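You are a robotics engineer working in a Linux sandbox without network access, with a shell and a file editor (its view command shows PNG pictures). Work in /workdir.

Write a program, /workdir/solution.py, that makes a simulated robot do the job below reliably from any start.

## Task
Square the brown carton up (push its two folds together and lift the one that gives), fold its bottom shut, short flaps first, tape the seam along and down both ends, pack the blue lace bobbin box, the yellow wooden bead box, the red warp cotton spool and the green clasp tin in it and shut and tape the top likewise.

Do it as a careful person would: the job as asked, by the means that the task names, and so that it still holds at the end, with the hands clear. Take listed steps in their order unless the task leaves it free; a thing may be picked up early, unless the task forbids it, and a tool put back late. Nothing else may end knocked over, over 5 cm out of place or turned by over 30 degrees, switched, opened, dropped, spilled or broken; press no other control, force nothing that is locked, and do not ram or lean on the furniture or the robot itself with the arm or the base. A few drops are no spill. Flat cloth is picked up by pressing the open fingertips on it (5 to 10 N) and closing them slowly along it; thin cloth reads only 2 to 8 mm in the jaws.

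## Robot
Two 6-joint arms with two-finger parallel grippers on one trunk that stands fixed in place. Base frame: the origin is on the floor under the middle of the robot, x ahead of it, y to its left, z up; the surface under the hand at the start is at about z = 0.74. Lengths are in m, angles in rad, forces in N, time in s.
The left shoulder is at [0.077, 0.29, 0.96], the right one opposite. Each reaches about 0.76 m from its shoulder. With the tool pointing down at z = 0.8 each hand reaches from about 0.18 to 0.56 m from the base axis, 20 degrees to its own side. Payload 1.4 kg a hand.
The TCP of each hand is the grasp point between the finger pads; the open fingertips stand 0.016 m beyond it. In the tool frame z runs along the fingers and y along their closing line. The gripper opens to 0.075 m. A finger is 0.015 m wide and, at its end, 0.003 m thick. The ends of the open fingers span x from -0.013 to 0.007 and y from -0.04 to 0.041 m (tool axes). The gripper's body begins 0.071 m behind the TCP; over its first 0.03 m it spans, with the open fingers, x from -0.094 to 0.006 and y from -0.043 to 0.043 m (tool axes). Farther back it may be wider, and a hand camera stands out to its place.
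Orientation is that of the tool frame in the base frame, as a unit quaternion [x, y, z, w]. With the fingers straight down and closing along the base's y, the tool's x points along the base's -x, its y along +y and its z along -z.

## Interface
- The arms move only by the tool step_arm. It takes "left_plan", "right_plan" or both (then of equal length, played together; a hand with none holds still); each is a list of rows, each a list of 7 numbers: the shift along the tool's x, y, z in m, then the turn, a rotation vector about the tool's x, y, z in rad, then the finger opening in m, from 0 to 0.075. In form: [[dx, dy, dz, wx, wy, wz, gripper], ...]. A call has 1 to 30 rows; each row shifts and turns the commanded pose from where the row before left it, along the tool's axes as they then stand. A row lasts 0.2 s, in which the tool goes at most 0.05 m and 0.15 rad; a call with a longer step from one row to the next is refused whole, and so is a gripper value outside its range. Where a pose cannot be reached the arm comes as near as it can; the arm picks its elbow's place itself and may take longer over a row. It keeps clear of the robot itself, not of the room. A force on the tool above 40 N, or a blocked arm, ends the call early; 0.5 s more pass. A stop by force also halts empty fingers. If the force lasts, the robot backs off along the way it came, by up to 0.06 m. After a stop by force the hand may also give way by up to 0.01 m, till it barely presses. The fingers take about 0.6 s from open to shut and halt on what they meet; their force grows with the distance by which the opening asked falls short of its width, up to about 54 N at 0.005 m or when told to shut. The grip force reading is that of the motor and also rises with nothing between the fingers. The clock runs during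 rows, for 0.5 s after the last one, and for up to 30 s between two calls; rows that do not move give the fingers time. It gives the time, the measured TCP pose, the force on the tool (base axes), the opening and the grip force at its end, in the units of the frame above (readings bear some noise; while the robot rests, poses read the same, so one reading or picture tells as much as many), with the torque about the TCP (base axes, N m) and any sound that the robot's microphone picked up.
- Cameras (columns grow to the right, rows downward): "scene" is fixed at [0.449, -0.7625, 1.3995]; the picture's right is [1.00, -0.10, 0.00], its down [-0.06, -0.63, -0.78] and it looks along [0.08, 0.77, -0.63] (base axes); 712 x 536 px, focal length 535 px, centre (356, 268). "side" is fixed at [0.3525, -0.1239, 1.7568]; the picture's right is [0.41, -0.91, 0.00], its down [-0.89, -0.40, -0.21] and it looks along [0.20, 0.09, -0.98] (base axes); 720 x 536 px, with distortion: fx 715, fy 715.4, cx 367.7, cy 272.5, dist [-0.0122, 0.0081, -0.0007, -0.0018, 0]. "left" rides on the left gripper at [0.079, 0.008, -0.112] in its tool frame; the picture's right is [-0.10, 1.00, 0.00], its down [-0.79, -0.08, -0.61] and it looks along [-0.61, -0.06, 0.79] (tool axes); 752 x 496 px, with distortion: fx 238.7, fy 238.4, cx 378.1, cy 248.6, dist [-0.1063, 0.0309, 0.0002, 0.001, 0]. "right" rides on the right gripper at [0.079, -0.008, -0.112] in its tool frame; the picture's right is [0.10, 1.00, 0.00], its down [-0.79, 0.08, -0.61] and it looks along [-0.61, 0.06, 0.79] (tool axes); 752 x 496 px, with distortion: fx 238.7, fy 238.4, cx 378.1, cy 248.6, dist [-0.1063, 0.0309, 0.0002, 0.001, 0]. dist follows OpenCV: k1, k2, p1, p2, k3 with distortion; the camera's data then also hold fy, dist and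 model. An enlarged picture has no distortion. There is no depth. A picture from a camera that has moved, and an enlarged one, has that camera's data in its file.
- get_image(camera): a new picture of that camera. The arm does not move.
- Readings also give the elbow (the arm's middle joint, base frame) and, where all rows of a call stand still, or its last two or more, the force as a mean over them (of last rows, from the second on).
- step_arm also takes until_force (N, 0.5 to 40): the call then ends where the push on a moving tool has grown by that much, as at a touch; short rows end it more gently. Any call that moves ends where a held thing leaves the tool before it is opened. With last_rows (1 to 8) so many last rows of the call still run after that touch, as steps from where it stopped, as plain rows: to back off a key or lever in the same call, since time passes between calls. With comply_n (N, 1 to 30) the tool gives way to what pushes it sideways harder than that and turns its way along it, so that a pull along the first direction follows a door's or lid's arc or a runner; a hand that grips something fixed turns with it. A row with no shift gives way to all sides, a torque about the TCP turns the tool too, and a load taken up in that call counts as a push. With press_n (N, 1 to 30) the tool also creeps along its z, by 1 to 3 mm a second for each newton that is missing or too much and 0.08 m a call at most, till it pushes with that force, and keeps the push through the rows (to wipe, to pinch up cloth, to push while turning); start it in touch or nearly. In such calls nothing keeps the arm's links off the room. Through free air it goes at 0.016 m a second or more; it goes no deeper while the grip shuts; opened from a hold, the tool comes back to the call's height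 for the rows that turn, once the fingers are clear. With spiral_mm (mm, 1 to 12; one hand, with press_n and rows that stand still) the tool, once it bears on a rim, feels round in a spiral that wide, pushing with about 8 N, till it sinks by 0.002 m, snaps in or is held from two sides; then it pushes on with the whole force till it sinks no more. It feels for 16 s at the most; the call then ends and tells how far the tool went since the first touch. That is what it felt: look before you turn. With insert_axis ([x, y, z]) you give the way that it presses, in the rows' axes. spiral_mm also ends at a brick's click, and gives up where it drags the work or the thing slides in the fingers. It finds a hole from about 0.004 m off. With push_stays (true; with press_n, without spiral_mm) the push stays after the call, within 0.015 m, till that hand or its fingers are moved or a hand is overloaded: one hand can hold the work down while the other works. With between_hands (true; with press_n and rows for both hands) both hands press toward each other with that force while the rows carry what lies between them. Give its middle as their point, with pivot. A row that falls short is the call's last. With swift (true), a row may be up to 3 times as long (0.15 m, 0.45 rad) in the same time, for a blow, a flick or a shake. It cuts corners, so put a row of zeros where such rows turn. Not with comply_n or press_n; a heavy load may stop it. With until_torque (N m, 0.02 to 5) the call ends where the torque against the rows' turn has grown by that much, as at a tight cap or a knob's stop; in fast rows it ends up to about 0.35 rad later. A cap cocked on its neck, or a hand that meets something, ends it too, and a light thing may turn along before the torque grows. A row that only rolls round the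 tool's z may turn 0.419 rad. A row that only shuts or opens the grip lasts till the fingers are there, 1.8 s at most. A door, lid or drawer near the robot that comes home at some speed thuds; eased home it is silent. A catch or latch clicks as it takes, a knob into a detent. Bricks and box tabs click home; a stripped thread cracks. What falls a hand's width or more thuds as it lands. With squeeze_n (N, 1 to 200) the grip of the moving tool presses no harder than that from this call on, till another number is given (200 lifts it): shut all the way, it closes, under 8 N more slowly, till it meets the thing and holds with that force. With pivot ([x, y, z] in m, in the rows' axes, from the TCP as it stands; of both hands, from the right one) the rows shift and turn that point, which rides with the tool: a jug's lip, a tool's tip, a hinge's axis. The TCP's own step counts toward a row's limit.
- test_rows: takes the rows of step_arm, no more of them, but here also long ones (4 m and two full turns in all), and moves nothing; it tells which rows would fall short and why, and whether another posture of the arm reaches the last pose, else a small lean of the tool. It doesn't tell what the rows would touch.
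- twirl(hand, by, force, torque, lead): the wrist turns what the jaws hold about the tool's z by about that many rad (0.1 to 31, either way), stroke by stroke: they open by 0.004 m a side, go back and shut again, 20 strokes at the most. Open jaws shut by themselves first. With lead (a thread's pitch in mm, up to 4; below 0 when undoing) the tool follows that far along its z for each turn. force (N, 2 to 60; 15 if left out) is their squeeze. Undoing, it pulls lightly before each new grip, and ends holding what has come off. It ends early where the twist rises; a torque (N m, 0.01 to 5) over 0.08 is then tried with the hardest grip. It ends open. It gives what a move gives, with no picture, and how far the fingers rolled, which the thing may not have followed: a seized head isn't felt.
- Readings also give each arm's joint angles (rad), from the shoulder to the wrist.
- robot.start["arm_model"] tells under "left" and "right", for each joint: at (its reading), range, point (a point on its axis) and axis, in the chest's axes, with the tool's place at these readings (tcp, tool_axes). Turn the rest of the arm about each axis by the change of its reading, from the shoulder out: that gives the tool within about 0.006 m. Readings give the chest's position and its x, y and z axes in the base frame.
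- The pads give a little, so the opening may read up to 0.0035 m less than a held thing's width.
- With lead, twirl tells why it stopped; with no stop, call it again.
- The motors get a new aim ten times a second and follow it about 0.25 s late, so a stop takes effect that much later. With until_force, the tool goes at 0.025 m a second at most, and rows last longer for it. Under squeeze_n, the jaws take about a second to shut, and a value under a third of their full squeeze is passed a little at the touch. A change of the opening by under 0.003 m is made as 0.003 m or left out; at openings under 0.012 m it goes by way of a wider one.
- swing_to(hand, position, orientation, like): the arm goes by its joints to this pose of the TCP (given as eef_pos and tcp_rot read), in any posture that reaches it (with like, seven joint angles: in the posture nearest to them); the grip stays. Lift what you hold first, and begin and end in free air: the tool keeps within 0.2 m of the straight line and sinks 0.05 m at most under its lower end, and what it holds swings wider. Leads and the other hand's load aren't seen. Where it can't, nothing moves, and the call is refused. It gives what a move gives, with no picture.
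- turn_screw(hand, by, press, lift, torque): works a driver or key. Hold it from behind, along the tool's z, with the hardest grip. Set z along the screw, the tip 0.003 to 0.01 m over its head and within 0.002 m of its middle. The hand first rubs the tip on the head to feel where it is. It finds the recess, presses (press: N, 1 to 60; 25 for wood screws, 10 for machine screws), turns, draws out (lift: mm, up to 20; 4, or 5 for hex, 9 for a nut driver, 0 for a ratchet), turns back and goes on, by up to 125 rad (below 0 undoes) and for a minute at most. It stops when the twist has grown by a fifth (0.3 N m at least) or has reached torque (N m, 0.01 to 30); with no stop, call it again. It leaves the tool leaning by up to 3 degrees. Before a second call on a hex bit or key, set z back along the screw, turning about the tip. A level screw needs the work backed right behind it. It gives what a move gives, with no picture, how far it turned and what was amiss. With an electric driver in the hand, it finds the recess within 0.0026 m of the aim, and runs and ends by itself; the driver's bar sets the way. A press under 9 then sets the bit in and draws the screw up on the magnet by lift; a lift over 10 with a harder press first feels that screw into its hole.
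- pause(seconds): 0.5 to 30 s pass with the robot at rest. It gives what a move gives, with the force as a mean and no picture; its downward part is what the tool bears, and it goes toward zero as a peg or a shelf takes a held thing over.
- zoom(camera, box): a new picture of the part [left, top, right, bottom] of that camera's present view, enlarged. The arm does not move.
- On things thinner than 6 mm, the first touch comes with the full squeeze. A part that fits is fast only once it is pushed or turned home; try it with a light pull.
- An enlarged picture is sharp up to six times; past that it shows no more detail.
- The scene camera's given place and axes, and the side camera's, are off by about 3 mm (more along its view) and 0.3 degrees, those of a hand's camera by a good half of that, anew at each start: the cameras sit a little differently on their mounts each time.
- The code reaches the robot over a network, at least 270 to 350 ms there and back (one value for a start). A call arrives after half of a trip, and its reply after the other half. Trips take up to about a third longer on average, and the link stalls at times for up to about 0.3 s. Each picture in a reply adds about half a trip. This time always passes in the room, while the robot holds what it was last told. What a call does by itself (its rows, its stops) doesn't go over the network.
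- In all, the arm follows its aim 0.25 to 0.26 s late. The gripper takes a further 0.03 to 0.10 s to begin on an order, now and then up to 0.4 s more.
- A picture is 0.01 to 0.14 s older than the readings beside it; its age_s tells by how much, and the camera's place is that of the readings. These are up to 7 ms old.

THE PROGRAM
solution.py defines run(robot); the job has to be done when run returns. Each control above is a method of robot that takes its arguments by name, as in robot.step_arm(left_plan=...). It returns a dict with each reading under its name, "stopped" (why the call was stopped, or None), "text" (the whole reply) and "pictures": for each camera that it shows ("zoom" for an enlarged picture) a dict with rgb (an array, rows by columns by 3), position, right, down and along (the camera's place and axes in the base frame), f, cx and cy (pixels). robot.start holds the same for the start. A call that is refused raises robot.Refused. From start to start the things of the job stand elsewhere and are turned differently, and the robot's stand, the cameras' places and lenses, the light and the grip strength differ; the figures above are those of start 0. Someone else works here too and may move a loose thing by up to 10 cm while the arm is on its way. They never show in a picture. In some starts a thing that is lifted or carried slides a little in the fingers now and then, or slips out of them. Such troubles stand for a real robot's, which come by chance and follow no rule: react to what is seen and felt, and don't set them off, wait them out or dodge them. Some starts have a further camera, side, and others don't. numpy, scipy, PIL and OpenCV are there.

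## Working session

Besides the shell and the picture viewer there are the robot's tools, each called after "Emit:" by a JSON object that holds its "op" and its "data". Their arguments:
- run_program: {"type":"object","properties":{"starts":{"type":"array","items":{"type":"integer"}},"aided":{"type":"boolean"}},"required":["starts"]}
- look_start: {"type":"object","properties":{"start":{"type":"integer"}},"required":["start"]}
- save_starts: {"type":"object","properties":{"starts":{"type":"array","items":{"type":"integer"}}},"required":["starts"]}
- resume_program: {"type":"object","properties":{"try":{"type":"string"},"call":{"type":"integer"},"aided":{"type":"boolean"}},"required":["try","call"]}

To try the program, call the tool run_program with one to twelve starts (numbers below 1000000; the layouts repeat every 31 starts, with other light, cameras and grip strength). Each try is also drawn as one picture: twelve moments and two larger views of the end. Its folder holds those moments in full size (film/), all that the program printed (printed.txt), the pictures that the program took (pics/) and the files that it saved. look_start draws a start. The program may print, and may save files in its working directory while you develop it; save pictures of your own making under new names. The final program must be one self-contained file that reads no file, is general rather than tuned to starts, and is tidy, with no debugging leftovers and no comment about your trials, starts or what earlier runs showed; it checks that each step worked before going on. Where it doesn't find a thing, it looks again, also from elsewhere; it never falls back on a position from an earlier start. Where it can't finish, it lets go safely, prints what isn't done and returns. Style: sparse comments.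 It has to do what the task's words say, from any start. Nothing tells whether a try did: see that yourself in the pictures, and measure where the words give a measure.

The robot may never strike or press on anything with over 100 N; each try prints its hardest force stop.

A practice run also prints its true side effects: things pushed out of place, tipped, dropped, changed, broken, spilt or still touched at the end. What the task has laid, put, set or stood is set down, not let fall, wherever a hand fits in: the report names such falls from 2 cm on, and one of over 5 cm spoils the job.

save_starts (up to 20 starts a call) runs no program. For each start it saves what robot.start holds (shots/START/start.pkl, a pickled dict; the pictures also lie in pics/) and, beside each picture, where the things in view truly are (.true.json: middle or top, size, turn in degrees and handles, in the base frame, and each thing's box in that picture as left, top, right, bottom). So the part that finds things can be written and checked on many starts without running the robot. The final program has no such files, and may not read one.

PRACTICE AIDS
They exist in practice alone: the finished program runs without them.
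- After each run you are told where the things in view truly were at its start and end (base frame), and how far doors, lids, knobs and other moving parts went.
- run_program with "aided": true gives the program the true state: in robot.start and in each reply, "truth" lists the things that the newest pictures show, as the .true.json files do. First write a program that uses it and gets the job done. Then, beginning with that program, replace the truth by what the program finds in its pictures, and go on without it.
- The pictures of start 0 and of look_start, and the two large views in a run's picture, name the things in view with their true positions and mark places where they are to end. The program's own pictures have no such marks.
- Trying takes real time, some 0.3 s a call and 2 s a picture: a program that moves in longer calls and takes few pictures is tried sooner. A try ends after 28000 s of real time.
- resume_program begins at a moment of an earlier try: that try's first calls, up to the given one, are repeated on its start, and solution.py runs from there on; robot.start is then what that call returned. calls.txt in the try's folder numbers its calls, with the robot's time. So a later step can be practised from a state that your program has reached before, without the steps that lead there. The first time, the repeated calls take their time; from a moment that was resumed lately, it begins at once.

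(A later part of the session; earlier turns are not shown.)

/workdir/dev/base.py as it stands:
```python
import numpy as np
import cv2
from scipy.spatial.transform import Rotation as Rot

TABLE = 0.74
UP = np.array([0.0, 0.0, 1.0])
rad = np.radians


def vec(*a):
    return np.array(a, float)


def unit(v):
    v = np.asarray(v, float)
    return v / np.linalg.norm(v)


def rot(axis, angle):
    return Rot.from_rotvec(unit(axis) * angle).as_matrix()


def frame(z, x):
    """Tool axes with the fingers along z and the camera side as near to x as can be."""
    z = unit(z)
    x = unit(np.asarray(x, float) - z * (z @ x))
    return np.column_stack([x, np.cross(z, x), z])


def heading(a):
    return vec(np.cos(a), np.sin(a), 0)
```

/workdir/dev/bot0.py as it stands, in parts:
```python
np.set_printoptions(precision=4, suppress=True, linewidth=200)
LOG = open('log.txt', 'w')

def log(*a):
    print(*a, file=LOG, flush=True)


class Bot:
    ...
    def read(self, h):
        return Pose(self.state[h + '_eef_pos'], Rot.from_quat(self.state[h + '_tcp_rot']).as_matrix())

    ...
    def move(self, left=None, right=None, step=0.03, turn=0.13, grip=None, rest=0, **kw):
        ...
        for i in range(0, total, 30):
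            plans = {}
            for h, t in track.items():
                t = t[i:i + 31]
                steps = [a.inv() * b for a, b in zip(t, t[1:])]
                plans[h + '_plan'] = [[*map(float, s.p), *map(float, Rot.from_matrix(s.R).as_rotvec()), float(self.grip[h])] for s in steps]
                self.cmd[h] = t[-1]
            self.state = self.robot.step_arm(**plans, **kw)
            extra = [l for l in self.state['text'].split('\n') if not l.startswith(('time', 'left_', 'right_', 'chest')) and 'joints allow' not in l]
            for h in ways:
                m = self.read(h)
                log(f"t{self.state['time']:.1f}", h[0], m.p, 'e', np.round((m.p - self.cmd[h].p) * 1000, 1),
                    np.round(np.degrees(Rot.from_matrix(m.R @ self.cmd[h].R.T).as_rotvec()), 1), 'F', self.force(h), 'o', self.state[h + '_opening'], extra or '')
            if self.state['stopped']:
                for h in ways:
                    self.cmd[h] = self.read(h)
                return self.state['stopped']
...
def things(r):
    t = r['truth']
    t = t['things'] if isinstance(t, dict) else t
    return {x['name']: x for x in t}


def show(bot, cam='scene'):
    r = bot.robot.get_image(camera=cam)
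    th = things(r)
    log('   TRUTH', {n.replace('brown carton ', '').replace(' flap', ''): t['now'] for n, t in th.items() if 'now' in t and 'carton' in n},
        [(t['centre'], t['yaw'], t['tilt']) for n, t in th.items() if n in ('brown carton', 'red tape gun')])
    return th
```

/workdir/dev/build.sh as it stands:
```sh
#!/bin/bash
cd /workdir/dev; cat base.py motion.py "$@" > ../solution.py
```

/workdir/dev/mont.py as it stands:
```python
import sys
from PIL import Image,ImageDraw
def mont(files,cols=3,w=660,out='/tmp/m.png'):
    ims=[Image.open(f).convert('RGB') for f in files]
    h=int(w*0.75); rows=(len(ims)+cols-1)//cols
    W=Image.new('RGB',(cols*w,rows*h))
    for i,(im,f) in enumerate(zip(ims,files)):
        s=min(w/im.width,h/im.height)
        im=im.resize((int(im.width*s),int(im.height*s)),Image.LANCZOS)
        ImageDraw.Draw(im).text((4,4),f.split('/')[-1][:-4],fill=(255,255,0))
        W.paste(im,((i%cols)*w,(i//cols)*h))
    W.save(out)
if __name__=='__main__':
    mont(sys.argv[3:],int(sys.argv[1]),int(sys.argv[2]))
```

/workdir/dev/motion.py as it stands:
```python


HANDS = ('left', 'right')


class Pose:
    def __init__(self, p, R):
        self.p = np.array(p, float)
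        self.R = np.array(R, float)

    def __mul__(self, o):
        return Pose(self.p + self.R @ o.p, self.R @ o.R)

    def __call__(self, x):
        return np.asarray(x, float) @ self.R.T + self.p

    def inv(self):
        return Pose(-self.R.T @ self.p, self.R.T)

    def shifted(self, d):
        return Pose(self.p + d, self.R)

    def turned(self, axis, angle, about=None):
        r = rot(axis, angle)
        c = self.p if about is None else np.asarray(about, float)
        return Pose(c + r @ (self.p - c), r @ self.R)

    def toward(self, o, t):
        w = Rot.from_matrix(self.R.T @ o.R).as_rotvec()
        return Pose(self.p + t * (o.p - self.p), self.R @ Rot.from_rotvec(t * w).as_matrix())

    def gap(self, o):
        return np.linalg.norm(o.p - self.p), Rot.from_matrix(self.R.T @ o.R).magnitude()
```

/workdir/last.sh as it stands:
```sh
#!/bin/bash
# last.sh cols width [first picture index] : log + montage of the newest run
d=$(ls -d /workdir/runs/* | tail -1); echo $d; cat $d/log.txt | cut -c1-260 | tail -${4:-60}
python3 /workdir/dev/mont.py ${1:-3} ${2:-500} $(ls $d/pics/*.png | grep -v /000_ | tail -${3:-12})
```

Emit:
{"op": "run_program", "data": {"starts": [27], "aided": true}}

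```text
start 27: the program ran to its end; ended at 39 s after 20 calls; force stops 0; side effects: carton is still touched; picture: runs/007_start27/film.png
truly, at the start (base frame, m): blue lace bobbin box middle [0.439, 0.243, 0.754], turned -130.0 degrees; brown carton inside top [0.425, 0.058, 0.813], turned -93.0 degrees; yellow wooden bead box middle [0.662, 0.261, 0.758], turned -20.0 degrees; red warp cotton spool middle [0.544, 0.256, 0.761], turned 105.0 degrees; green clasp tin middle [0.721, 0.126, 0.757], turned -51.0 degrees; brown carton back bottom flap middle [0.376, -0.08, 0.75], turned to 0.0 degrees (shut 90.0, open 0.0); brown carton right bottom flap middle [0.378, -0.11, 0.744], turned to -0.0 degrees (shut 90.0, open 0.0); brown carton back wall middle [0.462, -0.084, 0.75], turned to 178.0 degrees (shut 90.0, open 0.0); brown carton right wall middle [0.46, -0.115, 0.744], turned to 2.0 degrees (shut 90.0, open 0.0); brown carton front bottom flap middle [0.384, 0.06, 0.741], turned to 0.0 degrees (shut 90.0, open 0.0); brown carton left bottom flap middle [0.389, 0.09, 0.747], turned to 0.0 degrees (shut 90.0, open 0.0); brown carton back top flap middle [0.547, -0.089, 0.75], turned to 0.0 degrees (shut 90.0, open 0.0); brown carton left wall middle [0.471, 0.085, 0.747], turned to 2.0 degrees (shut 90.0, open 0.0); brown carton right top flap middle [0.542, -0.119, 0.744], turned to -0.0 degrees (shut 90.0, open 0.0); brown carton front top flap middle [0.554, 0.051, 0.741], turned to 0.0 degrees (shut 90.0, open 0.0); brown carton left top flap middle [0.553, 0.081, 0.747], turned to 0.0 degrees (shut 90.0, open 0.0)
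truly, at the end (base frame, m): blue lace bobbin box middle [0.439, 0.243, 0.754], turned -130.0 degrees; brown carton inside top [0.425, 0.066, 0.813], turned -94.0 degrees; yellow wooden bead box middle [0.662, 0.261, 0.758], turned -20.0 degrees; red warp cotton spool middle [0.544, 0.256, 0.761], turned 105.0 degrees; green clasp tin middle [0.721, 0.126, 0.757], turned -51.0 degrees; brown carton left wall middle [0.471, 0.094, 0.747], turned to 2.0 degrees (shut 90.0, open 0.0); brown carton left bottom flap middle [0.389, 0.099, 0.747], turned to 0.0 degrees (shut 90.0, open 0.0); brown carton left top flap middle [0.553, 0.089, 0.747], turned to 0.0 degrees (shut 90.0, open 0.0); brown carton front bottom flap middle [0.384, 0.069, 0.741], turned to 0.0 degrees (shut 90.0, open 0.0); brown carton front top flap middle [0.555, 0.058, 0.741], turned to 0.0 degrees (shut 90.0, open 0.0); brown carton right wall middle [0.459, -0.106, 0.744], turned to 2.0 degrees (shut 90.0, open 0.0); brown carton back wall middle [0.461, -0.076, 0.75], turned to 178.0 degrees (shut 90.0, open 0.0); brown carton right top flap middle [0.541, -0.111, 0.744], turned to -0.0 degrees (shut 90.0, open 0.0); brown carton right bottom flap middle [0.377, -0.101, 0.744], turned to -0.0 degrees (shut 90.0, open 0.0); brown carton back top flap middle [0.546, -0.081, 0.75], turned to 0.0 degrees (shut 90.0, open 0.0); brown carton back bottom flap middle [0.375, -0.071, 0.75], turned to 0.0 degrees (shut 90.0, open 0.0)
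truly, parts that move: brown carton back bottom flap turns from 90 (shut) to 0 (open) degrees: 0 at the start, 0 to 0 on the way, 0 at the end; brown carton right bottom flap turns from 90 (shut) to 0 (open) degrees: -0 at the start, -0 to -0 on the way, -0 at the end; brown carton back wall turns from 90 (shut) to 0 (open) degrees: 178 at the start, 178 to 178 on the way, 178 at the end; brown carton right wall turns from 90 (shut) to 0 (open) degrees: 2 at the start, 2 to 2 on the way, 2 at the end; brown carton front bottom flap turns from 90 (shut) to 0 (open) degrees: 0 at the start, 0 to 0 on the way, 0 at the end; brown carton left bottom flap turns from 90 (shut) to 0 (open) degrees: 0 at the start, 0 to 0 on the way, 0 at the end; brown carton back top flap turns from 90 (shut) to 0 (open) degrees: 0 at the start, 0 to 0 on the way, 0 at the end; brown carton left wall turns from 90 (shut) to 0 (open) degrees: 2 at the start, 2 to 2 on the way, 2 at the end
```

```bash
cd /workdir; ./last.sh 3 600
```

```text
/workdir/runs/007_start27
t2.4 l [0.4735 0.1766 0.855 ] e [-1.5  0.9  1.1] [0.1 0.2 0.2] F [-6.6  0.1  0.2] o 0.0 
t2.4 r [ 0.4545 -0.2157  0.8536] e [-0.9 -0.6  2.3] [-0.2 -0.2 -0.3] F [-3.5  1.9  0.8] o 0.0 
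t4.0 l [0.4762 0.1763 0.7529] e [1.2 0.6 2. ] [ 0.1 -0.1  0.2] F [ 1.4 -0.4  1. ] o 0.0 
t4.0 r [ 0.4546 -0.2164  0.7476] e [-0.8 -1.3  1.3] [-0.2 -0.  -0.4] F [-1.3  0.5  2.3] o 0.0 
t6.1 l [0.4757 0.1717 0.7523] e [1.1 4.  1.4] [ 0.3 -0.2  0.1] F [2.4 4.8 5.3] o 0.0 
t6.1 r [ 0.4571 -0.1914  0.7471] e [ 0.3 -4.2  0.8] [-0.5  0.1 -0.4] F [ 0.  -5.3  4.5] o 0.0 
   TRUTH {'left wall': 2.0, 'back wall': 178.0, 'right top': -0.0, 'left bottom': 0.0, 'left top': 0.0, 'back top': 0.0, 'back bottom': 0.0, 'front bottom': 0.0, 'front top': 0.0} [([0.614, -0.372, 0.769], 22.0, 0)]
t8.7 r [ 0.4573 -0.1805  0.7779] e [ 0.1 -0.9 -3.6] [-0.2 -0.1 -0.2] F [ 2.6 -1.  -1.4] o 0.0 
   TRUTH {'left wall': 2.0, 'back wall': 178.0, 'left bottom': 0.0, 'right top': -0.0, 'left top': 0.0, 'back top': 0.0, 'front bottom': 0.0, 'front top': 0.0, 'back bottom': 0.0} [([0.614, -0.372, 0.769], 22.0, 0)]
t11.6 r [ 0.458  -0.148   0.8374] e [-0.8 -0.1 -2.3] [ 0.2 -0.  -0.1] F [ 1.2  0.3 -2.4] o 0.0 
   TRUTH {'left wall': 2.0, 'right wall': 2.0, 'left bottom': 0.0, 'left top': 0.0, 'back wall': 178.0, 'right top': -0.0, 'right bottom': -0.0, 'front bottom': 0.0, 'front top': 0.0, 'back top': 0.0, 'back bottom': 0.0} []
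t14.8 r [ 0.4596 -0.0914  0.8717] e [-2.  -0.1 -2.5] [ 0.3  0.5 -0. ] F [ 0.9  0.2 -1.4] o 0.0 
   TRUTH {'left wall': 2.0, 'left bottom': 0.0, 'left top': 0.0, 'back wall': 178.0, 'right wall': 2.0, 'front bottom': 0.0, 'front top': 0.0, 'back top': 0.0, 'right top': -0.0, 'back bottom': 0.0, 'right bottom': -0.0} []
t17.1 r [ 0.4623 -0.0536  0.8802] e [-1.2  0.3  0.9] [0.4 0.  0.1] F [-5.6 -1.   0. ] o 0.0 
   TRUTH {'left wall': 2.0, 'left bottom': 0.0, 'left top': 0.0, 'back wall': 178.0, 'front bottom': 0.0, 'front top': 0.0, 'right wall': 2.0, 'back top': 0.0, 'back bottom': 0.0, 'right top': -0.0, 'right bottom': -0.0} []
t19.3 r [ 0.4637 -0.0187  0.8749] e [-1.6 -0.   0.9] [0.3 0.  0. ] F [-5.  -0.6  0.3] o 0.0 
   TRUTH {'left wall': 2.0, 'left bottom': 0.0, 'left top': 0.0, 'back wall': 178.0, 'front bottom': 0.0, 'front top': 0.0, 'right wall': 2.0, 'back top': 0.0, 'back bottom': 0.0, 'right top': -0.0, 'right bottom': -0.0} []
t23.5 r [ 0.4609 -0.1216  0.8611] e [0.8 0.3 0.4] [-0.3 -0.2 -0.5] F [1.  0.3 1.5] o 0.0 
   TRUTH {'left wall': 2.0, 'left bottom': 0.0, 'left top': 0.0, 'right wall': 2.0, 'back wall': 178.0, 'front bottom': 0.0, 'front top': 0.0, 'right top': -0.0, 'back top': 0.0, 'right bottom': -0.0, 'back bottom': 0.0} []
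t26.8 r [ 0.4561 -0.2023  0.9084] e [-0.  -0.5 -2.3] [-0.4  0.2 -0.4] F [-0.9  0.5 -1.9] o 0.0 
   TRUTH {'left wall': 2.0, 'left bottom': 0.0, 'left top': 0.0, 'front bottom': 0.0, 'front top': 0.0, 'right wall': 2.0, 'back wall': 178.0, 'right top': -0.0, 'right bottom': -0.0, 'back top': 0.0, 'back bottom': 0.0} []
   TRUTH {'left wall': 2.0, 'left bottom': 0.0, 'left top': 0.0, 'front bottom': 0.0, 'front top': 0.0, 'right wall': 2.0, 'back wall': 178.0, 'right top': -0.0, 'right bottom': -0.0, 'back top': 0.0, 'back bottom': 0.0} []
```

View /tmp/m.png

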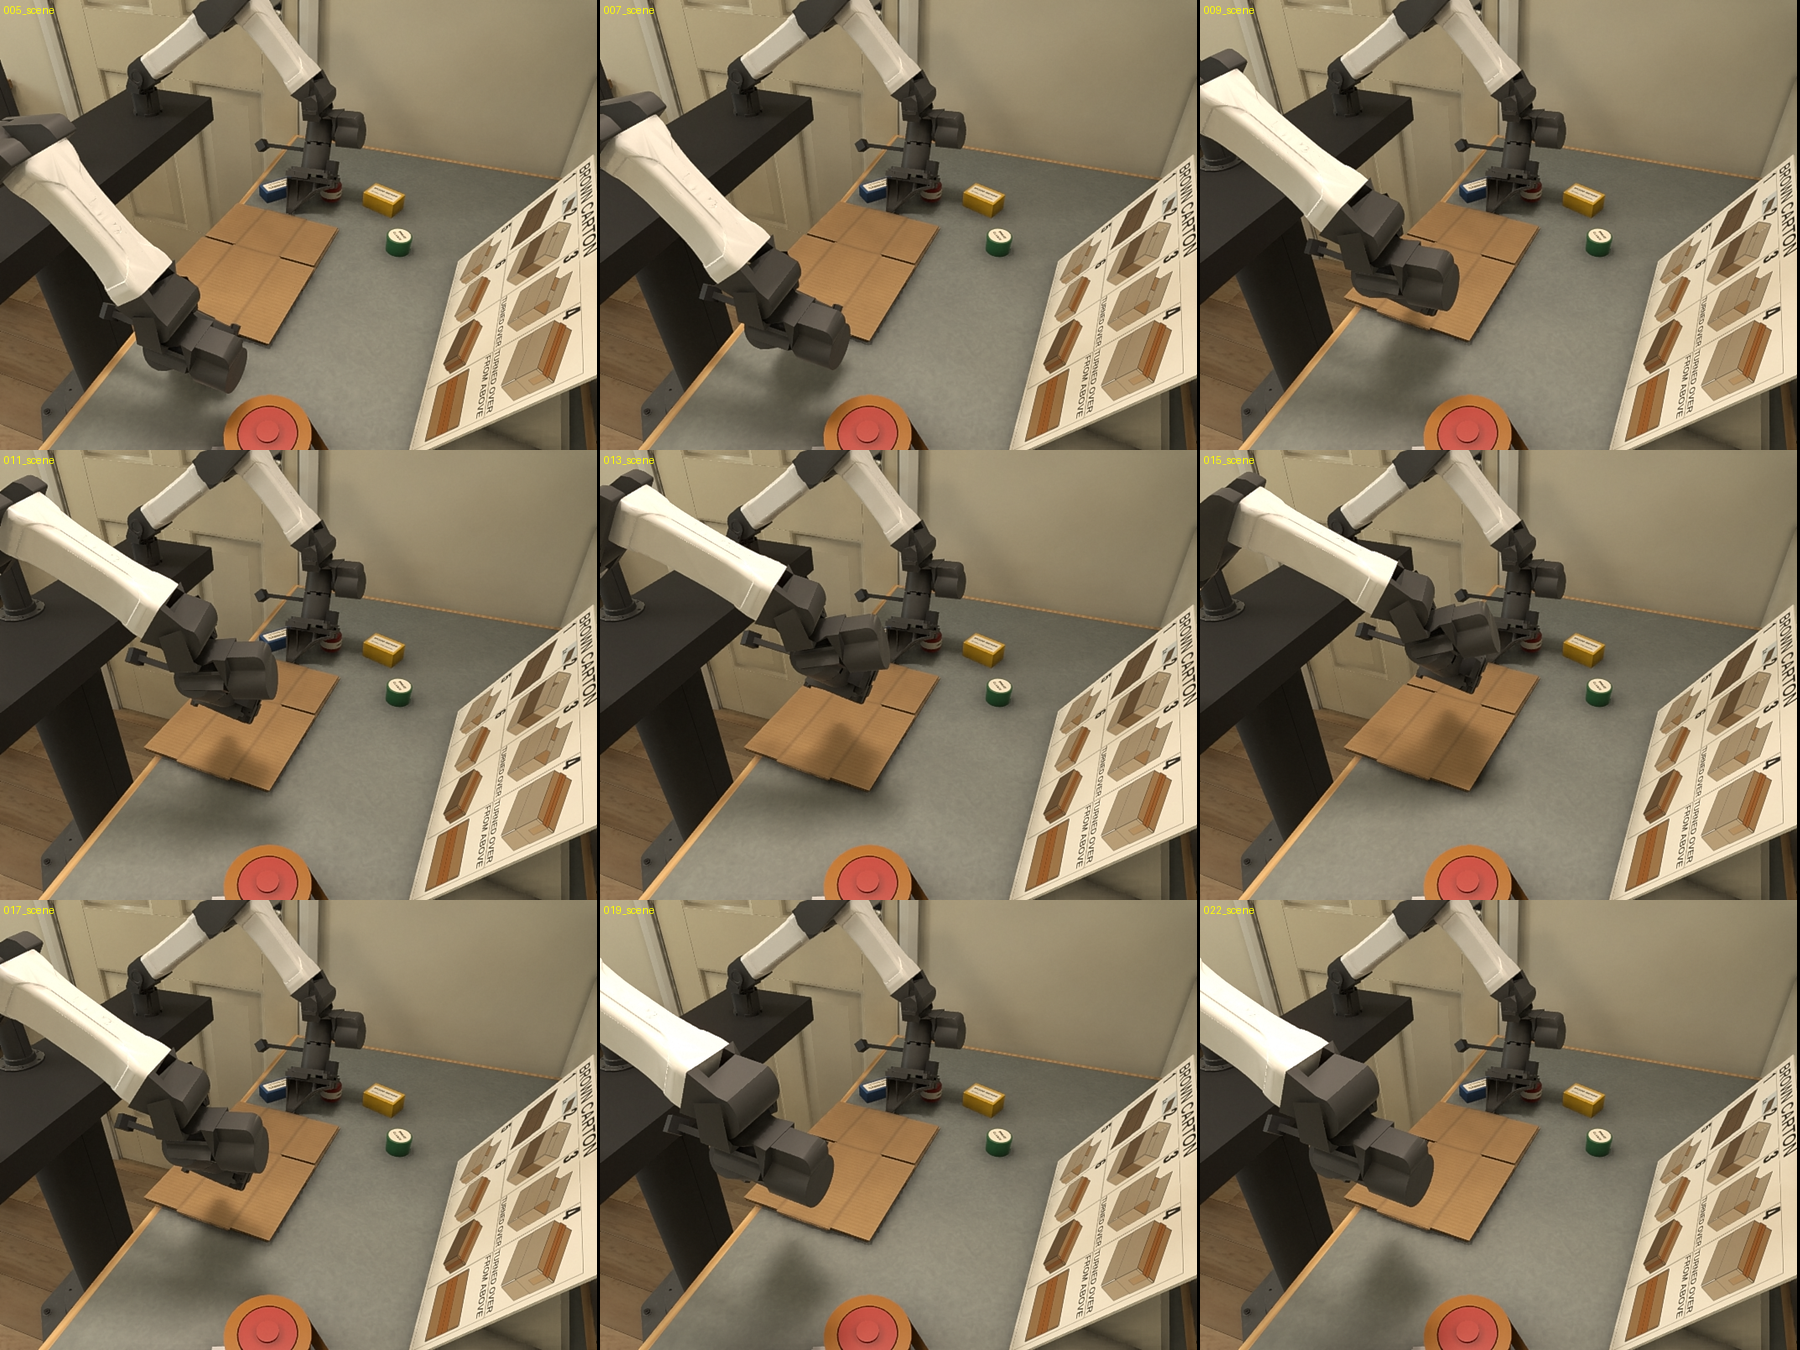

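```bash
cd /workdir/dev; python3 - <<'E'
s=open('bot0.py').read()
i=s.index('def show')
s=s[:i]+'''def show(bot, cam='scene', box=None):
    r = bot.robot.zoom(camera=cam, box=box) if box else bot.robot.get_image(camera=cam)
    th = things(r)
    short = lambda n: ''.join(w[0] for w in n.split()[2:4])
    log('   TRUTH', ' '.join(f"{short(n)}={t['now']:.0f}" for n, t in sorted(th.items()) if 'now' in t and 'carton' in n),
        *[f"{n[-6:]}{t['centre']} {t.get('yaw', '')} {t.get('tilt', '')}" for n, t in sorted(th.items()) if n in ('brown carton', 'red tape gun', 'brown carton back wall')])
    return th
'''
open('bot0.py','w').write(s)
E
cat > exp2.py <<'E'


def run(robot):
    b = Bot(robot)
    th = things(robot.start)
    c = th['brown carton back wall']
    ax = -np.array(c['axis']); v = unit([ax[0], ax[1], 0]); u = np.cross(v, UP)
    o = vec(*c['centre'][:2], TABLE) - 0.14 * u
    def tip(p, R): return Pose(p - 0.016 * R[:, 2], R)
    RL = frame(-UP + np.tan(rad(25)) * u, -v)
    RR = frame(-UP - np.tan(rad(45)) * u, -v)
    pl = o - 0.112 * u; pr = o + 0.26 * u
    b.move(tip(pl + 0.1 * UP, RL), tip(pr + 0.1 * UP, RR), grip={'left': 0, 'right': 0})
    b.move(tip(pl - 0.005 * UP, RL), tip(pr - 0.007 * UP, RR))
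    b.move(tip(pl + 0.016 * u - 0.005 * UP, RL), tip(o + 0.222 * u - 0.007 * UP, RR), step=0.005)
    box = [330, 160, 480, 260]
    show(b, 'right', box)
    for du, z in ((0.216, -0.004), (0.216, 0.002), (0.216, 0.008), (0.215, 0.016), (0.213, 0.03)):
        b.move(right=tip(o + du * u + z * UP, RR), step=0.003)
        show(b, 'right', box)
    show(b)
E
./build.sh bot0.py exp2.py
```

```text
(no output)
```

Emit:
{"op": "run_program", "data": {"starts": [27], "aided": true}}

```text
start 27: the program ran to its end; ended at 18 s after 15 calls; force stops 0; side effects: carton is still touched; carton right is still touched; picture: runs/008_start27/film.png
truly, at the start (base frame, m): blue lace bobbin box middle [0.439, 0.243, 0.754], turned -130.0 degrees; brown carton inside top [0.425, 0.058, 0.813], turned -93.0 degrees; yellow wooden bead box middle [0.662, 0.261, 0.758], turned -20.0 degrees; red warp cotton spool middle [0.544, 0.256, 0.761], turned 105.0 degrees; green clasp tin middle [0.721, 0.126, 0.757], turned -51.0 degrees; brown carton back bottom flap middle [0.376, -0.08, 0.75], turned to 0.0 degrees (shut 90.0, open 0.0); brown carton right bottom flap middle [0.378, -0.11, 0.744], turned to -0.0 degrees (shut 90.0, open 0.0); brown carton back wall middle [0.462, -0.084, 0.75], turned to 178.0 degrees (shut 90.0, open 0.0); brown carton right wall middle [0.46, -0.115, 0.744], turned to 2.0 degrees (shut 90.0, open 0.0); brown carton front bottom flap middle [0.384, 0.06, 0.741], turned to 0.0 degrees (shut 90.0, open 0.0); brown carton left bottom flap middle [0.389, 0.09, 0.747], turned to 0.0 degrees (shut 90.0, open 0.0); brown carton back top flap middle [0.547, -0.089, 0.75], turned to 0.0 degrees (shut 90.0, open 0.0);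 brown carton left wall middle [0.471, 0.085, 0.747], turned to 2.0 degrees (shut 90.0, open 0.0); brown carton right top flap middle [0.542, -0.119, 0.744], turned to -0.0 degrees (shut 90.0, open 0.0); brown carton front top flap middle [0.554, 0.051, 0.741], turned to 0.0 degrees (shut 90.0, open 0.0); brown carton left top flap middle [0.553, 0.081, 0.747], turned to 0.0 degrees (shut 90.0, open 0.0)
truly, at the end (base frame, m): blue lace bobbin box middle [0.439, 0.243, 0.754], turned -130.0 degrees; brown carton inside top [0.425, 0.069, 0.819], turned -93.0 degrees; yellow wooden bead box middle [0.662, 0.261, 0.758], turned -20.0 degrees; red warp cotton spool middle [0.544, 0.256, 0.761], turned 105.0 degrees; green clasp tin middle [0.721, 0.126, 0.757], turned -51.0 degrees; brown carton left wall middle [0.471, 0.093, 0.752], turned to 2.0 degrees (shut 90.0, open 0.0); brown carton right wall middle [0.46, -0.107, 0.76], turned to 2.0 degrees (shut 90.0, open 0.0); brown carton back wall middle [0.462, -0.077, 0.764], turned to 178.0 degrees (shut 90.0, open 0.0); brown carton right top flap middle [0.542, -0.111, 0.76], turned to -0.0 degrees (shut 90.0, open 0.0); brown carton left top flap middle [0.553, 0.088, 0.752], turned to 0.0 degrees (shut 90.0, open 0.0); brown carton left bottom flap middle [0.389, 0.097, 0.752], turned to 0.0 degrees (shut 90.0, open 0.0); brown carton right bottom flap middle [0.378, -0.102, 0.76], turned to -0.0 degrees (shut 90.0, open 0.0); brown carton back top flap middle [0.547, -0.081, 0.764], turned to 0.0 degrees (shut 90.0, open 0.0); brown carton front top flap middle [0.555, 0.058, 0.748], turned to 0.0 degrees (shut 90.0, open 0.0); brown carton front bottom flap middle [0.384, 0.067, 0.748], turned to 0.0 degrees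 (shut 90.0, open 0.0); brown carton back bottom flap middle [0.377, -0.072, 0.764], turned to 0.0 degrees (shut 90.0, open 0.0)
truly, parts that move: brown carton back bottom flap turns from 90 (shut) to 0 (open) degrees: 0 at the start, 0 to 0 on the way, 0 at the end; brown carton right bottom flap turns from 90 (shut) to 0 (open) degrees: -0 at the start, -0 to -0 on the way, -0 at the end; brown carton back wall turns from 90 (shut) to 0 (open) degrees: 178 at the start, 178 to 178 on the way, 178 at the end; brown carton right wall turns from 90 (shut) to 0 (open) degrees: 2 at the start, 2 to 2 on the way, 2 at the end; brown carton front bottom flap turns from 90 (shut) to 0 (open) degrees: 0 at the start, 0 to 0 on the way, 0 at the end; brown carton left bottom flap turns from 90 (shut) to 0 (open) degrees: 0 at the start, 0 to 0 on the way, 0 at the end; brown carton back top flap turns from 90 (shut) to 0 (open) degrees: 0 at the start, 0 to 0 on the way, 0 at the end; brown carton left wall turns from 90 (shut) to 0 (open) degrees: 2 at the start, 2 to 2 on the way, 2 at the end
```

```bash
cd /workdir; ./last.sh 4 400
```

```text
/workdir/runs/008_start27
t2.4 l [0.4738 0.1754 0.856 ] e [-1.1  1.   1.5] [ 0.5  0.  -0.2] F [-3.   0.3 -0.2] o 0.0 
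t2.4 r [ 0.4548 -0.2158  0.8535] e [-0.6 -0.7  2.2] [-0.3 -0.3 -0.1] F [-4.1  1.9  0.7] o 0.0 
t4.0 l [0.4765 0.1748 0.7531] e [1.6 0.4 3.6] [ 0.1 -0.3 -0. ] F [1.6 0.3 4. ] o 0.0 
t4.0 r [ 0.4547 -0.2162  0.7467] e [-0.7 -1.1  2.4] [-0.1 -0.2 -0.2] F [-2.2 -0.1  4.2] o 0.0 
t6.5 l [0.4758 0.1666 0.7529] e [1.7 8.1 3.4] [ 1.9 -0.5 -0.3] F [0.2 5.3 7.9] o 0.0 
t6.5 r [ 0.4582 -0.1828  0.7472] e [ 0.9 -5.6  2.9] [-0.5  0.1 -0.4] F [  3.5 -13.1   9.7] o 0.0 
   TRUTH bb=0 bt=0 bw=178 fb=0 ft=0 lb=0 lt=0 lw=2 rb=-0 rt=-0 rw=2 k wall[0.462, -0.078, 0.75]  
t8.5 r [ 0.4581 -0.1811  0.7479] e [ 0.5 -9.9  0.6] [-1.3 -0.3 -0.2] F [  2.4 -14.4   8.2] o 0.0 
   TRUTH bb=0 bt=0 bw=178 fb=0 ft=0 lb=0 lt=0 lw=2 rb=-0 rt=-0 rw=2 k wall[0.462, -0.078, 0.75]  
t10.3 r [ 0.4586 -0.181   0.7492] e [ 1.  -9.8 -4.1] [-2.4 -0.7  0.1] F [  4.8 -11.1   2.5] o 0.0 
   TRUTH bb=0 bt=0 bw=178 fb=0 ft=0 lb=0 lt=0 lw=2 rb=-0 rt=-0 rw=2 k wall[0.462, -0.077, 0.75]  
t12.1 r [ 0.4588 -0.1815  0.7502] e [  1.2 -10.3  -9.1] [-3.4 -0.9  0.2] F [ 4.1 -8.9 -1.5] o 0.0 
   TRUTH bb=0 bt=0 bw=178 fb=0 ft=0 lb=0 lt=0 lw=2 rb=-0 rt=-0 rw=2 k wall[0.462, -0.077, 0.75]  
t14.1 r [ 0.459  -0.1812  0.7574] e [  1.3 -11.   -9.9] [-3.7 -1.1  0.3] F [ 2.9 -8.4 -2. ] o 0.0 
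   TRUTH bb=0 bt=0 bw=178 fb=0 ft=0 lb=0 lt=0 lw=2 rb=-0 rt=-0 rw=2 k wall[0.462, -0.077, 0.755]  
t16.4 r [ 0.459  -0.1803  0.7706] e [  1.2 -12.1 -10.7] [-3.9 -1.1  0.4] F [ 1.1 -8.3 -1.4] o 0.0 
   TRUTH bb=0 bt=0 bw=178 fb=0 ft=0 lb=0 lt=0 lw=2 rb=-0 rt=-0 rw=2 k wall[0.462, -0.077, 0.764]  
   TRUTH bb=0 bt=0 bw=178 fb=0 ft=0 lb=0 lt=0 lw=2 rt=-0 rw=2 k wall[0.462, -0.077, 0.764]   pe gun[0.614, -0.372, 0.769] 22.0 0
```

View /tmp/m.png

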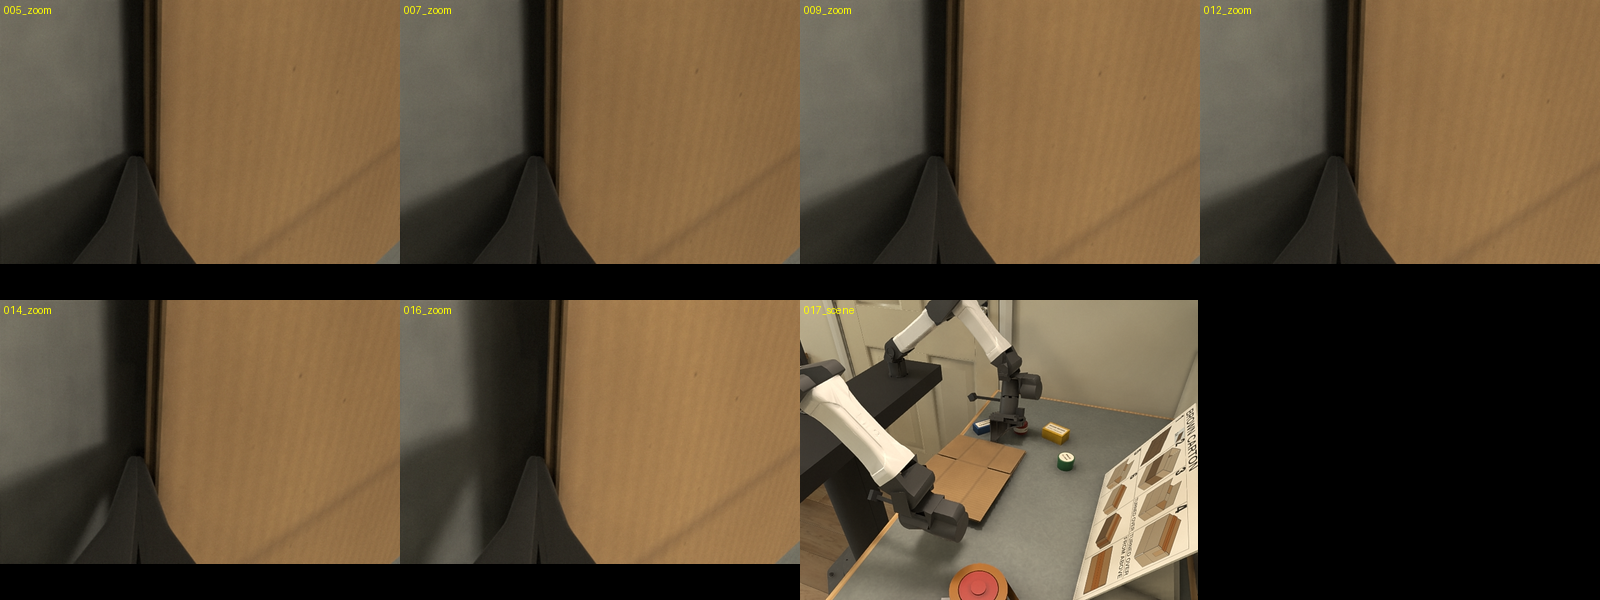

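```bash
cd /workdir/dev; tail -4 ../runs/008_start27/calls.txt; cat > exp3.py <<'E'


def run(robot):
    b = Bot(robot)
    u = heading(rad(-93))
    for k in range(5):
        b.move(b.cmd['left'].shifted(0.005 * u), b.cmd['right'].shifted(-0.006 * u), step=0.003, rest=1)
        show(b, 'right')
    show(b)
E
./build.sh bot0.py exp3.py
```

```text
12 14.4 s zoom
13 16.4 s step_arm
14 16.7 s zoom
15 17.3 s get_image
```

Emit:
{"op": "resume_program", "data": {"try": "008_start27", "call": 13, "aided": true}}

```text
start 27: the program ran to its end; ended at 27 s after 11 calls; force stops 0; side effects: carton is still touched; carton right is still touched; picture: runs/009_start27/film.png
truly, at the start (base frame, m): blue lace bobbin box middle [0.439, 0.243, 0.754], turned -130.0 degrees; brown carton inside top [0.425, 0.058, 0.813], turned -93.0 degrees; yellow wooden bead box middle [0.662, 0.261, 0.758], turned -20.0 degrees; red warp cotton spool middle [0.544, 0.256, 0.761], turned 105.0 degrees; green clasp tin middle [0.721, 0.126, 0.757], turned -51.0 degrees; brown carton back bottom flap middle [0.376, -0.08, 0.75], turned to 0.0 degrees (shut 90.0, open 0.0); brown carton right bottom flap middle [0.378, -0.11, 0.744], turned to -0.0 degrees (shut 90.0, open 0.0); brown carton back wall middle [0.462, -0.084, 0.75], turned to 178.0 degrees (shut 90.0, open 0.0); brown carton right wall middle [0.46, -0.115, 0.744], turned to 2.0 degrees (shut 90.0, open 0.0); brown carton front bottom flap middle [0.384, 0.06, 0.741], turned to 0.0 degrees (shut 90.0, open 0.0); brown carton left bottom flap middle [0.389, 0.09, 0.747], turned to 0.0 degrees (shut 90.0, open 0.0); brown carton back top flap middle [0.547, -0.089, 0.75], turned to 0.0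 degrees (shut 90.0, open 0.0); brown carton left wall middle [0.471, 0.085, 0.747], turned to 2.0 degrees (shut 90.0, open 0.0); brown carton right top flap middle [0.542, -0.119, 0.744], turned to -0.0 degrees (shut 90.0, open 0.0); brown carton front top flap middle [0.554, 0.051, 0.741], turned to 0.0 degrees (shut 90.0, open 0.0); brown carton left top flap middle [0.553, 0.081, 0.747], turned to 0.0 degrees (shut 90.0, open 0.0)
truly, at the end (base frame, m): blue lace bobbin box middle [0.439, 0.243, 0.754], turned -130.0 degrees; brown carton inside top [0.424, 0.066, 0.814], turned -94.0 degrees; yellow wooden bead box middle [0.662, 0.261, 0.758], turned -20.0 degrees; red warp cotton spool middle [0.544, 0.256, 0.761], turned 105.0 degrees; green clasp tin middle [0.721, 0.126, 0.757], turned -51.0 degrees; brown carton left wall middle [0.471, 0.092, 0.748], turned to 2.0 degrees (shut 90.0, open 0.0); brown carton right wall middle [0.458, -0.108, 0.747], turned to 2.0 degrees (shut 90.0, open 0.0); brown carton back wall middle [0.46, -0.077, 0.753], turned to 178.0 degrees (shut 90.0, open 0.0); brown carton left top flap middle [0.553, 0.087, 0.748], turned to 0.0 degrees (shut 90.0, open 0.0); brown carton left bottom flap middle [0.389, 0.097, 0.748], turned to 0.0 degrees (shut 90.0, open 0.0); brown carton right bottom flap middle [0.376, -0.102, 0.747], turned to -0.0 degrees (shut 90.0, open 0.0); brown carton back top flap middle [0.545, -0.083, 0.753], turned to 0.0 degrees (shut 90.0, open 0.0); brown carton front top flap middle [0.554, 0.057, 0.743], turned to -0.0 degrees (shut 90.0, open 0.0); brown carton front bottom flap middle [0.384, 0.067, 0.743], turned to -0.0 degrees (shut 90.0, open 0.0); brown carton back bottom flap middle [0.375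, -0.072, 0.753], turned to 0.0 degrees (shut 90.0, open 0.0); red tape gun middle [0.614, -0.372, 0.769], turned 22.0 degrees
truly, parts that move: brown carton back bottom flap turns from 90 (shut) to 0 (open) degrees: 0 at the start, 0 to 0 on the way, 0 at the end; brown carton right bottom flap turns from 90 (shut) to 0 (open) degrees: -0 at the start, -0 to -0 on the way, -0 at the end; brown carton back wall turns from 90 (shut) to 0 (open) degrees: 178 at the start, 178 to 178 on the way, 178 at the end; brown carton right wall turns from 90 (shut) to 0 (open) degrees: 2 at the start, 2 to 2 on the way, 2 at the end; brown carton front bottom flap turns from 90 (shut) to 0 (open) degrees: 0 at the start, 0 to 0 on the way, -0 at the end; brown carton left bottom flap turns from 90 (shut) to 0 (open) degrees: 0 at the start, 0 to 0 on the way, 0 at the end; brown carton back top flap turns from 90 (shut) to 0 (open) degrees: 0 at the start, 0 to 0 on the way, 0 at the end; brown carton left wall turns from 90 (shut) to 0 (open) degrees: 2 at the start, 2 to 2 on the way, 2 at the end
```

```bash
cd /workdir; ./last.sh 3 500 6
```

```text
/workdir/runs/009_start27
t17.8 l [0.4754 0.1657 0.7529] e [0.1 4.  0.2] [ 0.5 -0.  -0.1] F [ 3.6  9.2 10.5] o 0.0 
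t17.8 r [ 0.4589 -0.1794  0.7685] e [-0.7 -5.2 -2.2] [-1.6 -0.2  0.2] F [  2.7 -11.8  -1. ] o 0.0 
   TRUTH bb=0 bt=0 bw=178 fb=0 ft=0 lb=0 lt=0 lw=2 rb=-0 rt=-0 rw=2 k wall[0.461, -0.077, 0.762]  
t19.8 l [0.475  0.1652 0.7528] e [-0.1  8.5  0.1] [ 1.4  0.  -0.2] F [ 2.2 10.9 12. ] o 0.0 
t19.8 r [ 0.4587 -0.1782  0.7655] e [ -1.2 -10.   -5.2] [-3.3 -0.2  0.2] F [  3.9 -14.9  -1. ] o 0.0 
   TRUTH bb=0 bt=0 bw=178 fb=0 ft=-0 lb=0 lt=0 lw=2 rb=-0 rt=-0 rw=2 k wall[0.461, -0.077, 0.76]  
t21.7 l [0.475  0.1644 0.7526] e [ 0.2 12.7 -0.1] [ 2.2  0.1 -0.3] F [-0.3 13.7 13.8] o 0.0 
t21.7 r [ 0.4586 -0.177   0.7634] e [ -1.6 -14.8  -7.3] [-4.8 -0.3  0.3] F [  2.8 -16.6  -0.7] o 0.0 
   TRUTH bb=0 bt=0 bw=178 fb=-0 ft=-0 lb=0 lt=0 lw=2 rb=-0 rt=-0 rw=2 k wall[0.461, -0.077, 0.758]  
t23.8 l [0.4744 0.1636 0.7529] e [-0.2 16.9  0.2] [ 3.6 -0.1 -0.5] F [-0.4 15.7 15. ] o 0.0 
t23.8 r [ 0.4587 -0.1759  0.7597] e [ -1.9 -19.7 -11. ] [-6.4 -0.5  0.4] F [  1.7 -18.7  -0.8] o 0.0 
   TRUTH bb=0 bt=0 bw=178 fb=-0 ft=-0 lb=0 lt=0 lw=2 rb=-0 rt=-0 rw=2 k wall[0.46, -0.077, 0.755]  
t26.1 l [0.4743 0.1629 0.7529] e [ 0.  21.2  0.2] [ 4.7 -0.2 -0.7] F [ 4.2 17.2 17.8] o 0.0 
t26.1 r [ 0.4586 -0.175   0.7575] e [ -2.3 -24.8 -13.2] [-7.8 -0.7  0.5] F [ -0.2 -20.7  -1.2] o 0.0 
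   TRUTH bb=0 bt=0 bw=178 fb=0 ft=-0 lb=0 lt=0 lw=2 rb=-0 rt=-0 rw=2 k wall[0.46, -0.077, 0.753]  
   TRUTH bb=0 bt=0 bw=178 fb=0 ft=-0 lb=0 lt=0 lw=2 rb=-0 rw=2 k wall[0.46, -0.077, 0.753]   pe gun[0.614, -0.372, 0.769] 22.0 0
```

View /tmp/m.png

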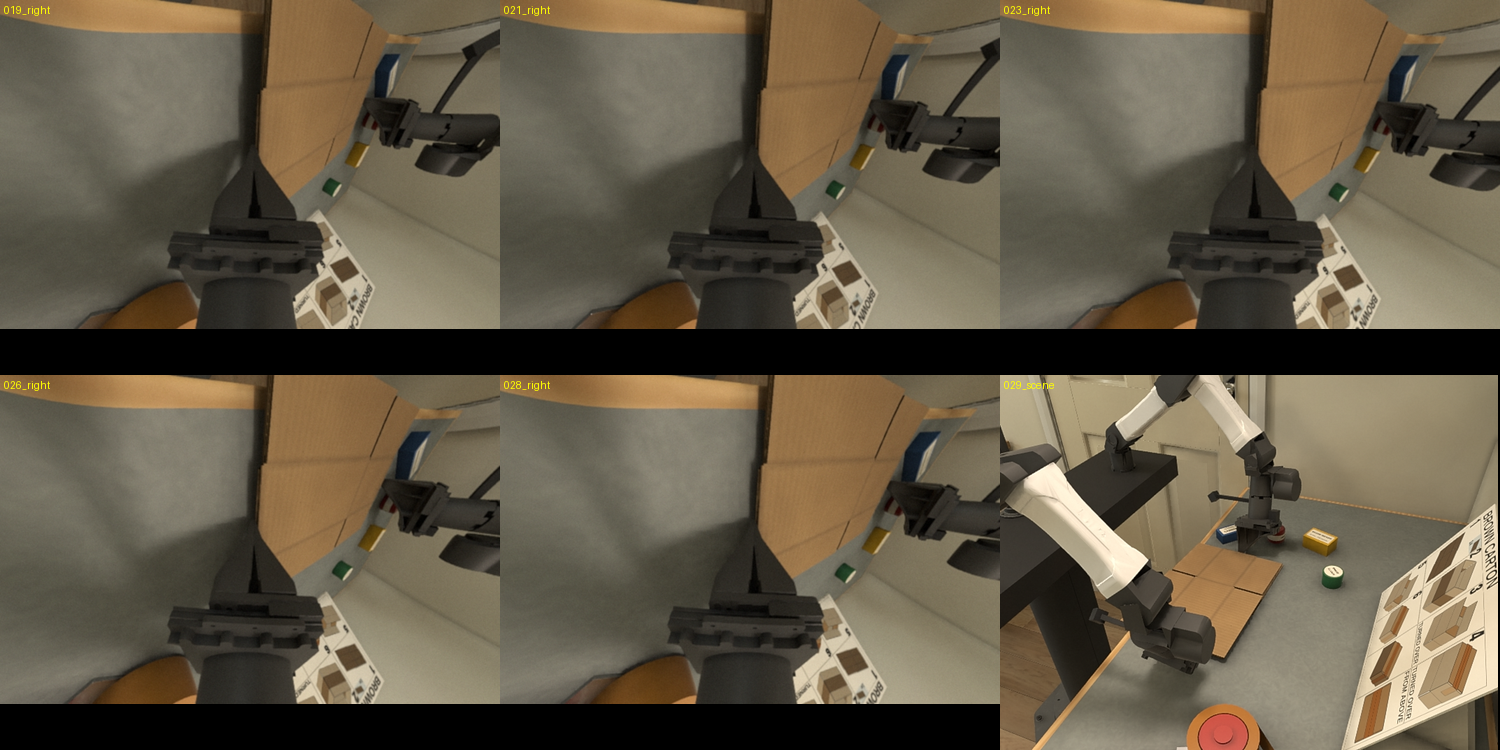

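```bash
cd /workdir/dev; python3 - <<'E'
s=open('bot0.py').read()
s=s.replace("            extra = [","            REC.append(({h: (c.p, c.R) for h, c in self.cmd.items()}, {k: v for k, v in self.state.items() if k != 'pictures'})); pickle.dump(REC, open('rec.pkl', 'wb'))\n            extra = [")
s=s.replace("LOG = open","import pickle\nREC = []\nLOG = open")
open('bot0.py','w').write(s)
E
cat > exp2.py <<'E'


def run(robot):
    b = Bot(robot)
    th = things(robot.start)
    c = th['brown carton back wall']
    ax = -np.array(c['axis']); v = unit([ax[0], ax[1], 0]); u = np.cross(v, UP)
    o = vec(*c['centre'][:2], TABLE) - 0.14 * u
    def tip(p, R): return Pose(p - 0.016 * R[:, 2], R)
    RL = frame(-UP + np.tan(rad(32)) * u, -v)
    RR = frame(-UP - np.tan(rad(8)) * u, -v)
    pl = o - 0.112 * u; pr = o + 0.26 * u
    b.move(tip(pl + 0.1 * UP, RL), tip(pr + 0.1 * UP, RR), grip={'left': 0, 'right': 0})
    b.move(tip(pl - 0.005 * UP, RL), tip(pr - 0.002 * UP, RR))
    b.move(tip(pl + 0.012 * u - 0.005 * UP, RL), tip(o + 0.228 * u - 0.002 * UP, RR), step=0.005)
    box = [300, 140, 500, 280]
    for k in range(6):
        L, R = b.cmd['left'], b.cmd['right']
        b.move(L.shifted(0.004 * u), R.turned(v, rad(3), R([-0.044, 0, -0.166])).shifted(-0.003 * u + 0.003 * UP), step=0.003, rest=1)
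        show(b, 'right', box)
    show(b)
E
./build.sh bot0.py exp2.py
```

```text
(no output)
```

Emit:
{"op": "run_program", "data": {"starts": [27], "aided": true}}

```text
start 27: the program ran to its end; ended at 22 s after 16 calls; force stops 0; side effects: carton is still touched; carton right is still touched; carton back is still touched; picture: runs/010_start27/film.png
truly, at the start (base frame, m): blue lace bobbin box middle [0.439, 0.243, 0.754], turned -130.0 degrees; brown carton inside top [0.425, 0.058, 0.813], turned -93.0 degrees; yellow wooden bead box middle [0.662, 0.261, 0.758], turned -20.0 degrees; red warp cotton spool middle [0.544, 0.256, 0.761], turned 105.0 degrees; green clasp tin middle [0.721, 0.126, 0.757], turned -51.0 degrees; brown carton back bottom flap middle [0.376, -0.08, 0.75], turned to 0.0 degrees (shut 90.0, open 0.0); brown carton right bottom flap middle [0.378, -0.11, 0.744], turned to -0.0 degrees (shut 90.0, open 0.0); brown carton back wall middle [0.462, -0.084, 0.75], turned to 178.0 degrees (shut 90.0, open 0.0); brown carton right wall middle [0.46, -0.115, 0.744], turned to 2.0 degrees (shut 90.0, open 0.0); brown carton front bottom flap middle [0.384, 0.06, 0.741], turned to 0.0 degrees (shut 90.0, open 0.0); brown carton left bottom flap middle [0.389, 0.09, 0.747], turned to 0.0 degrees (shut 90.0, open 0.0); brown carton back top flap middle [0.547, -0.089, 0.75], turned to 0.0 degrees (shut 90.0, open 0.0); brown carton left wall middle [0.471, 0.085, 0.747], turned to 2.0 degrees (shut 90.0, open 0.0); brown carton right top flap middle [0.542, -0.119, 0.744], turned to -0.0 degrees (shut 90.0, open 0.0); brown carton front top flap middle [0.554, 0.051, 0.741], turned to 0.0 degrees (shut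 90.0, open 0.0); brown carton left top flap middle [0.553, 0.081, 0.747], turned to 0.0 degrees (shut 90.0, open 0.0)
truly, at the end (base frame, m): blue lace bobbin box middle [0.439, 0.243, 0.754], turned -130.0 degrees; brown carton inside top [0.423, 0.065, 0.813], turned -94.0 degrees; yellow wooden bead box middle [0.662, 0.261, 0.758], turned -20.0 degrees; red warp cotton spool middle [0.544, 0.256, 0.761], turned 105.0 degrees; green clasp tin middle [0.721, 0.126, 0.757], turned -51.0 degrees; brown carton right wall middle [0.454, -0.108, 0.75], turned to 6.9 degrees (shut 90.0, open 0.0); brown carton left wall middle [0.47, 0.092, 0.753], turned to 6.9 degrees (shut 90.0, open 0.0); brown carton back wall middle [0.456, -0.077, 0.762], turned to 173.1 degrees (shut 90.0, open 0.0); brown carton right top flap middle [0.536, -0.114, 0.75], turned to -0.0 degrees (shut 90.0, open 0.0); brown carton right bottom flap middle [0.372, -0.101, 0.75], turned to -0.0 degrees (shut 90.0, open 0.0); brown carton left top flap middle [0.551, 0.086, 0.753], turned to 0.0 degrees (shut 90.0, open 0.0); brown carton left bottom flap middle [0.388, 0.098, 0.753], turned to 0.0 degrees (shut 90.0, open 0.0); brown carton back top flap middle [0.542, -0.084, 0.762], turned to 0.0 degrees (shut 90.0, open 0.0); brown carton back bottom flap middle [0.371, -0.07, 0.762], turned to 0.0 degrees (shut 90.0, open 0.0); brown carton front top flap middle [0.552, 0.055, 0.742], turned to 0.0 degrees (shut 90.0, open 0.0); brown carton front bottom flap middle [0.382, 0.068, 0.741], turned to 0.0 degrees (shut 90.0, open 0.0)
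truly, parts that move: brown carton back bottom flap turns from 90 (shut) to 0 (open) degrees: 0 at the start, 0 to 0 on the way, 0 at the end; brown carton right bottom flap turns from 90 (shut) to 0 (open) degrees: -0 at the start, -0 to -0 on the way, -0 at the end; brown carton back wall turns from 90 (shut) to 0 (open) degrees: 178 at the start, 173.1 to 178 on the way, 173.1 at the end; brown carton right wall turns from 90 (shut) to 0 (open) degrees: 2 at the start, 2 to 6.9 on the way, 6.9 at the end; brown carton front bottom flap turns from 90 (shut) to 0 (open) degrees: 0 at the start, 0 to 0 on the way, 0 at the end; brown carton left bottom flap turns from 90 (shut) to 0 (open) degrees: 0 at the start, 0 to 0 on the way, 0 at the end; brown carton back top flap turns from 90 (shut) to 0 (open) degrees: 0 at the start, 0 to 0 on the way, 0 at the end; brown carton left wall turns from 90 (shut) to 0 (open) degrees: 2 at the start, 2 to 6.9 on the way, 6.9 at the end
```

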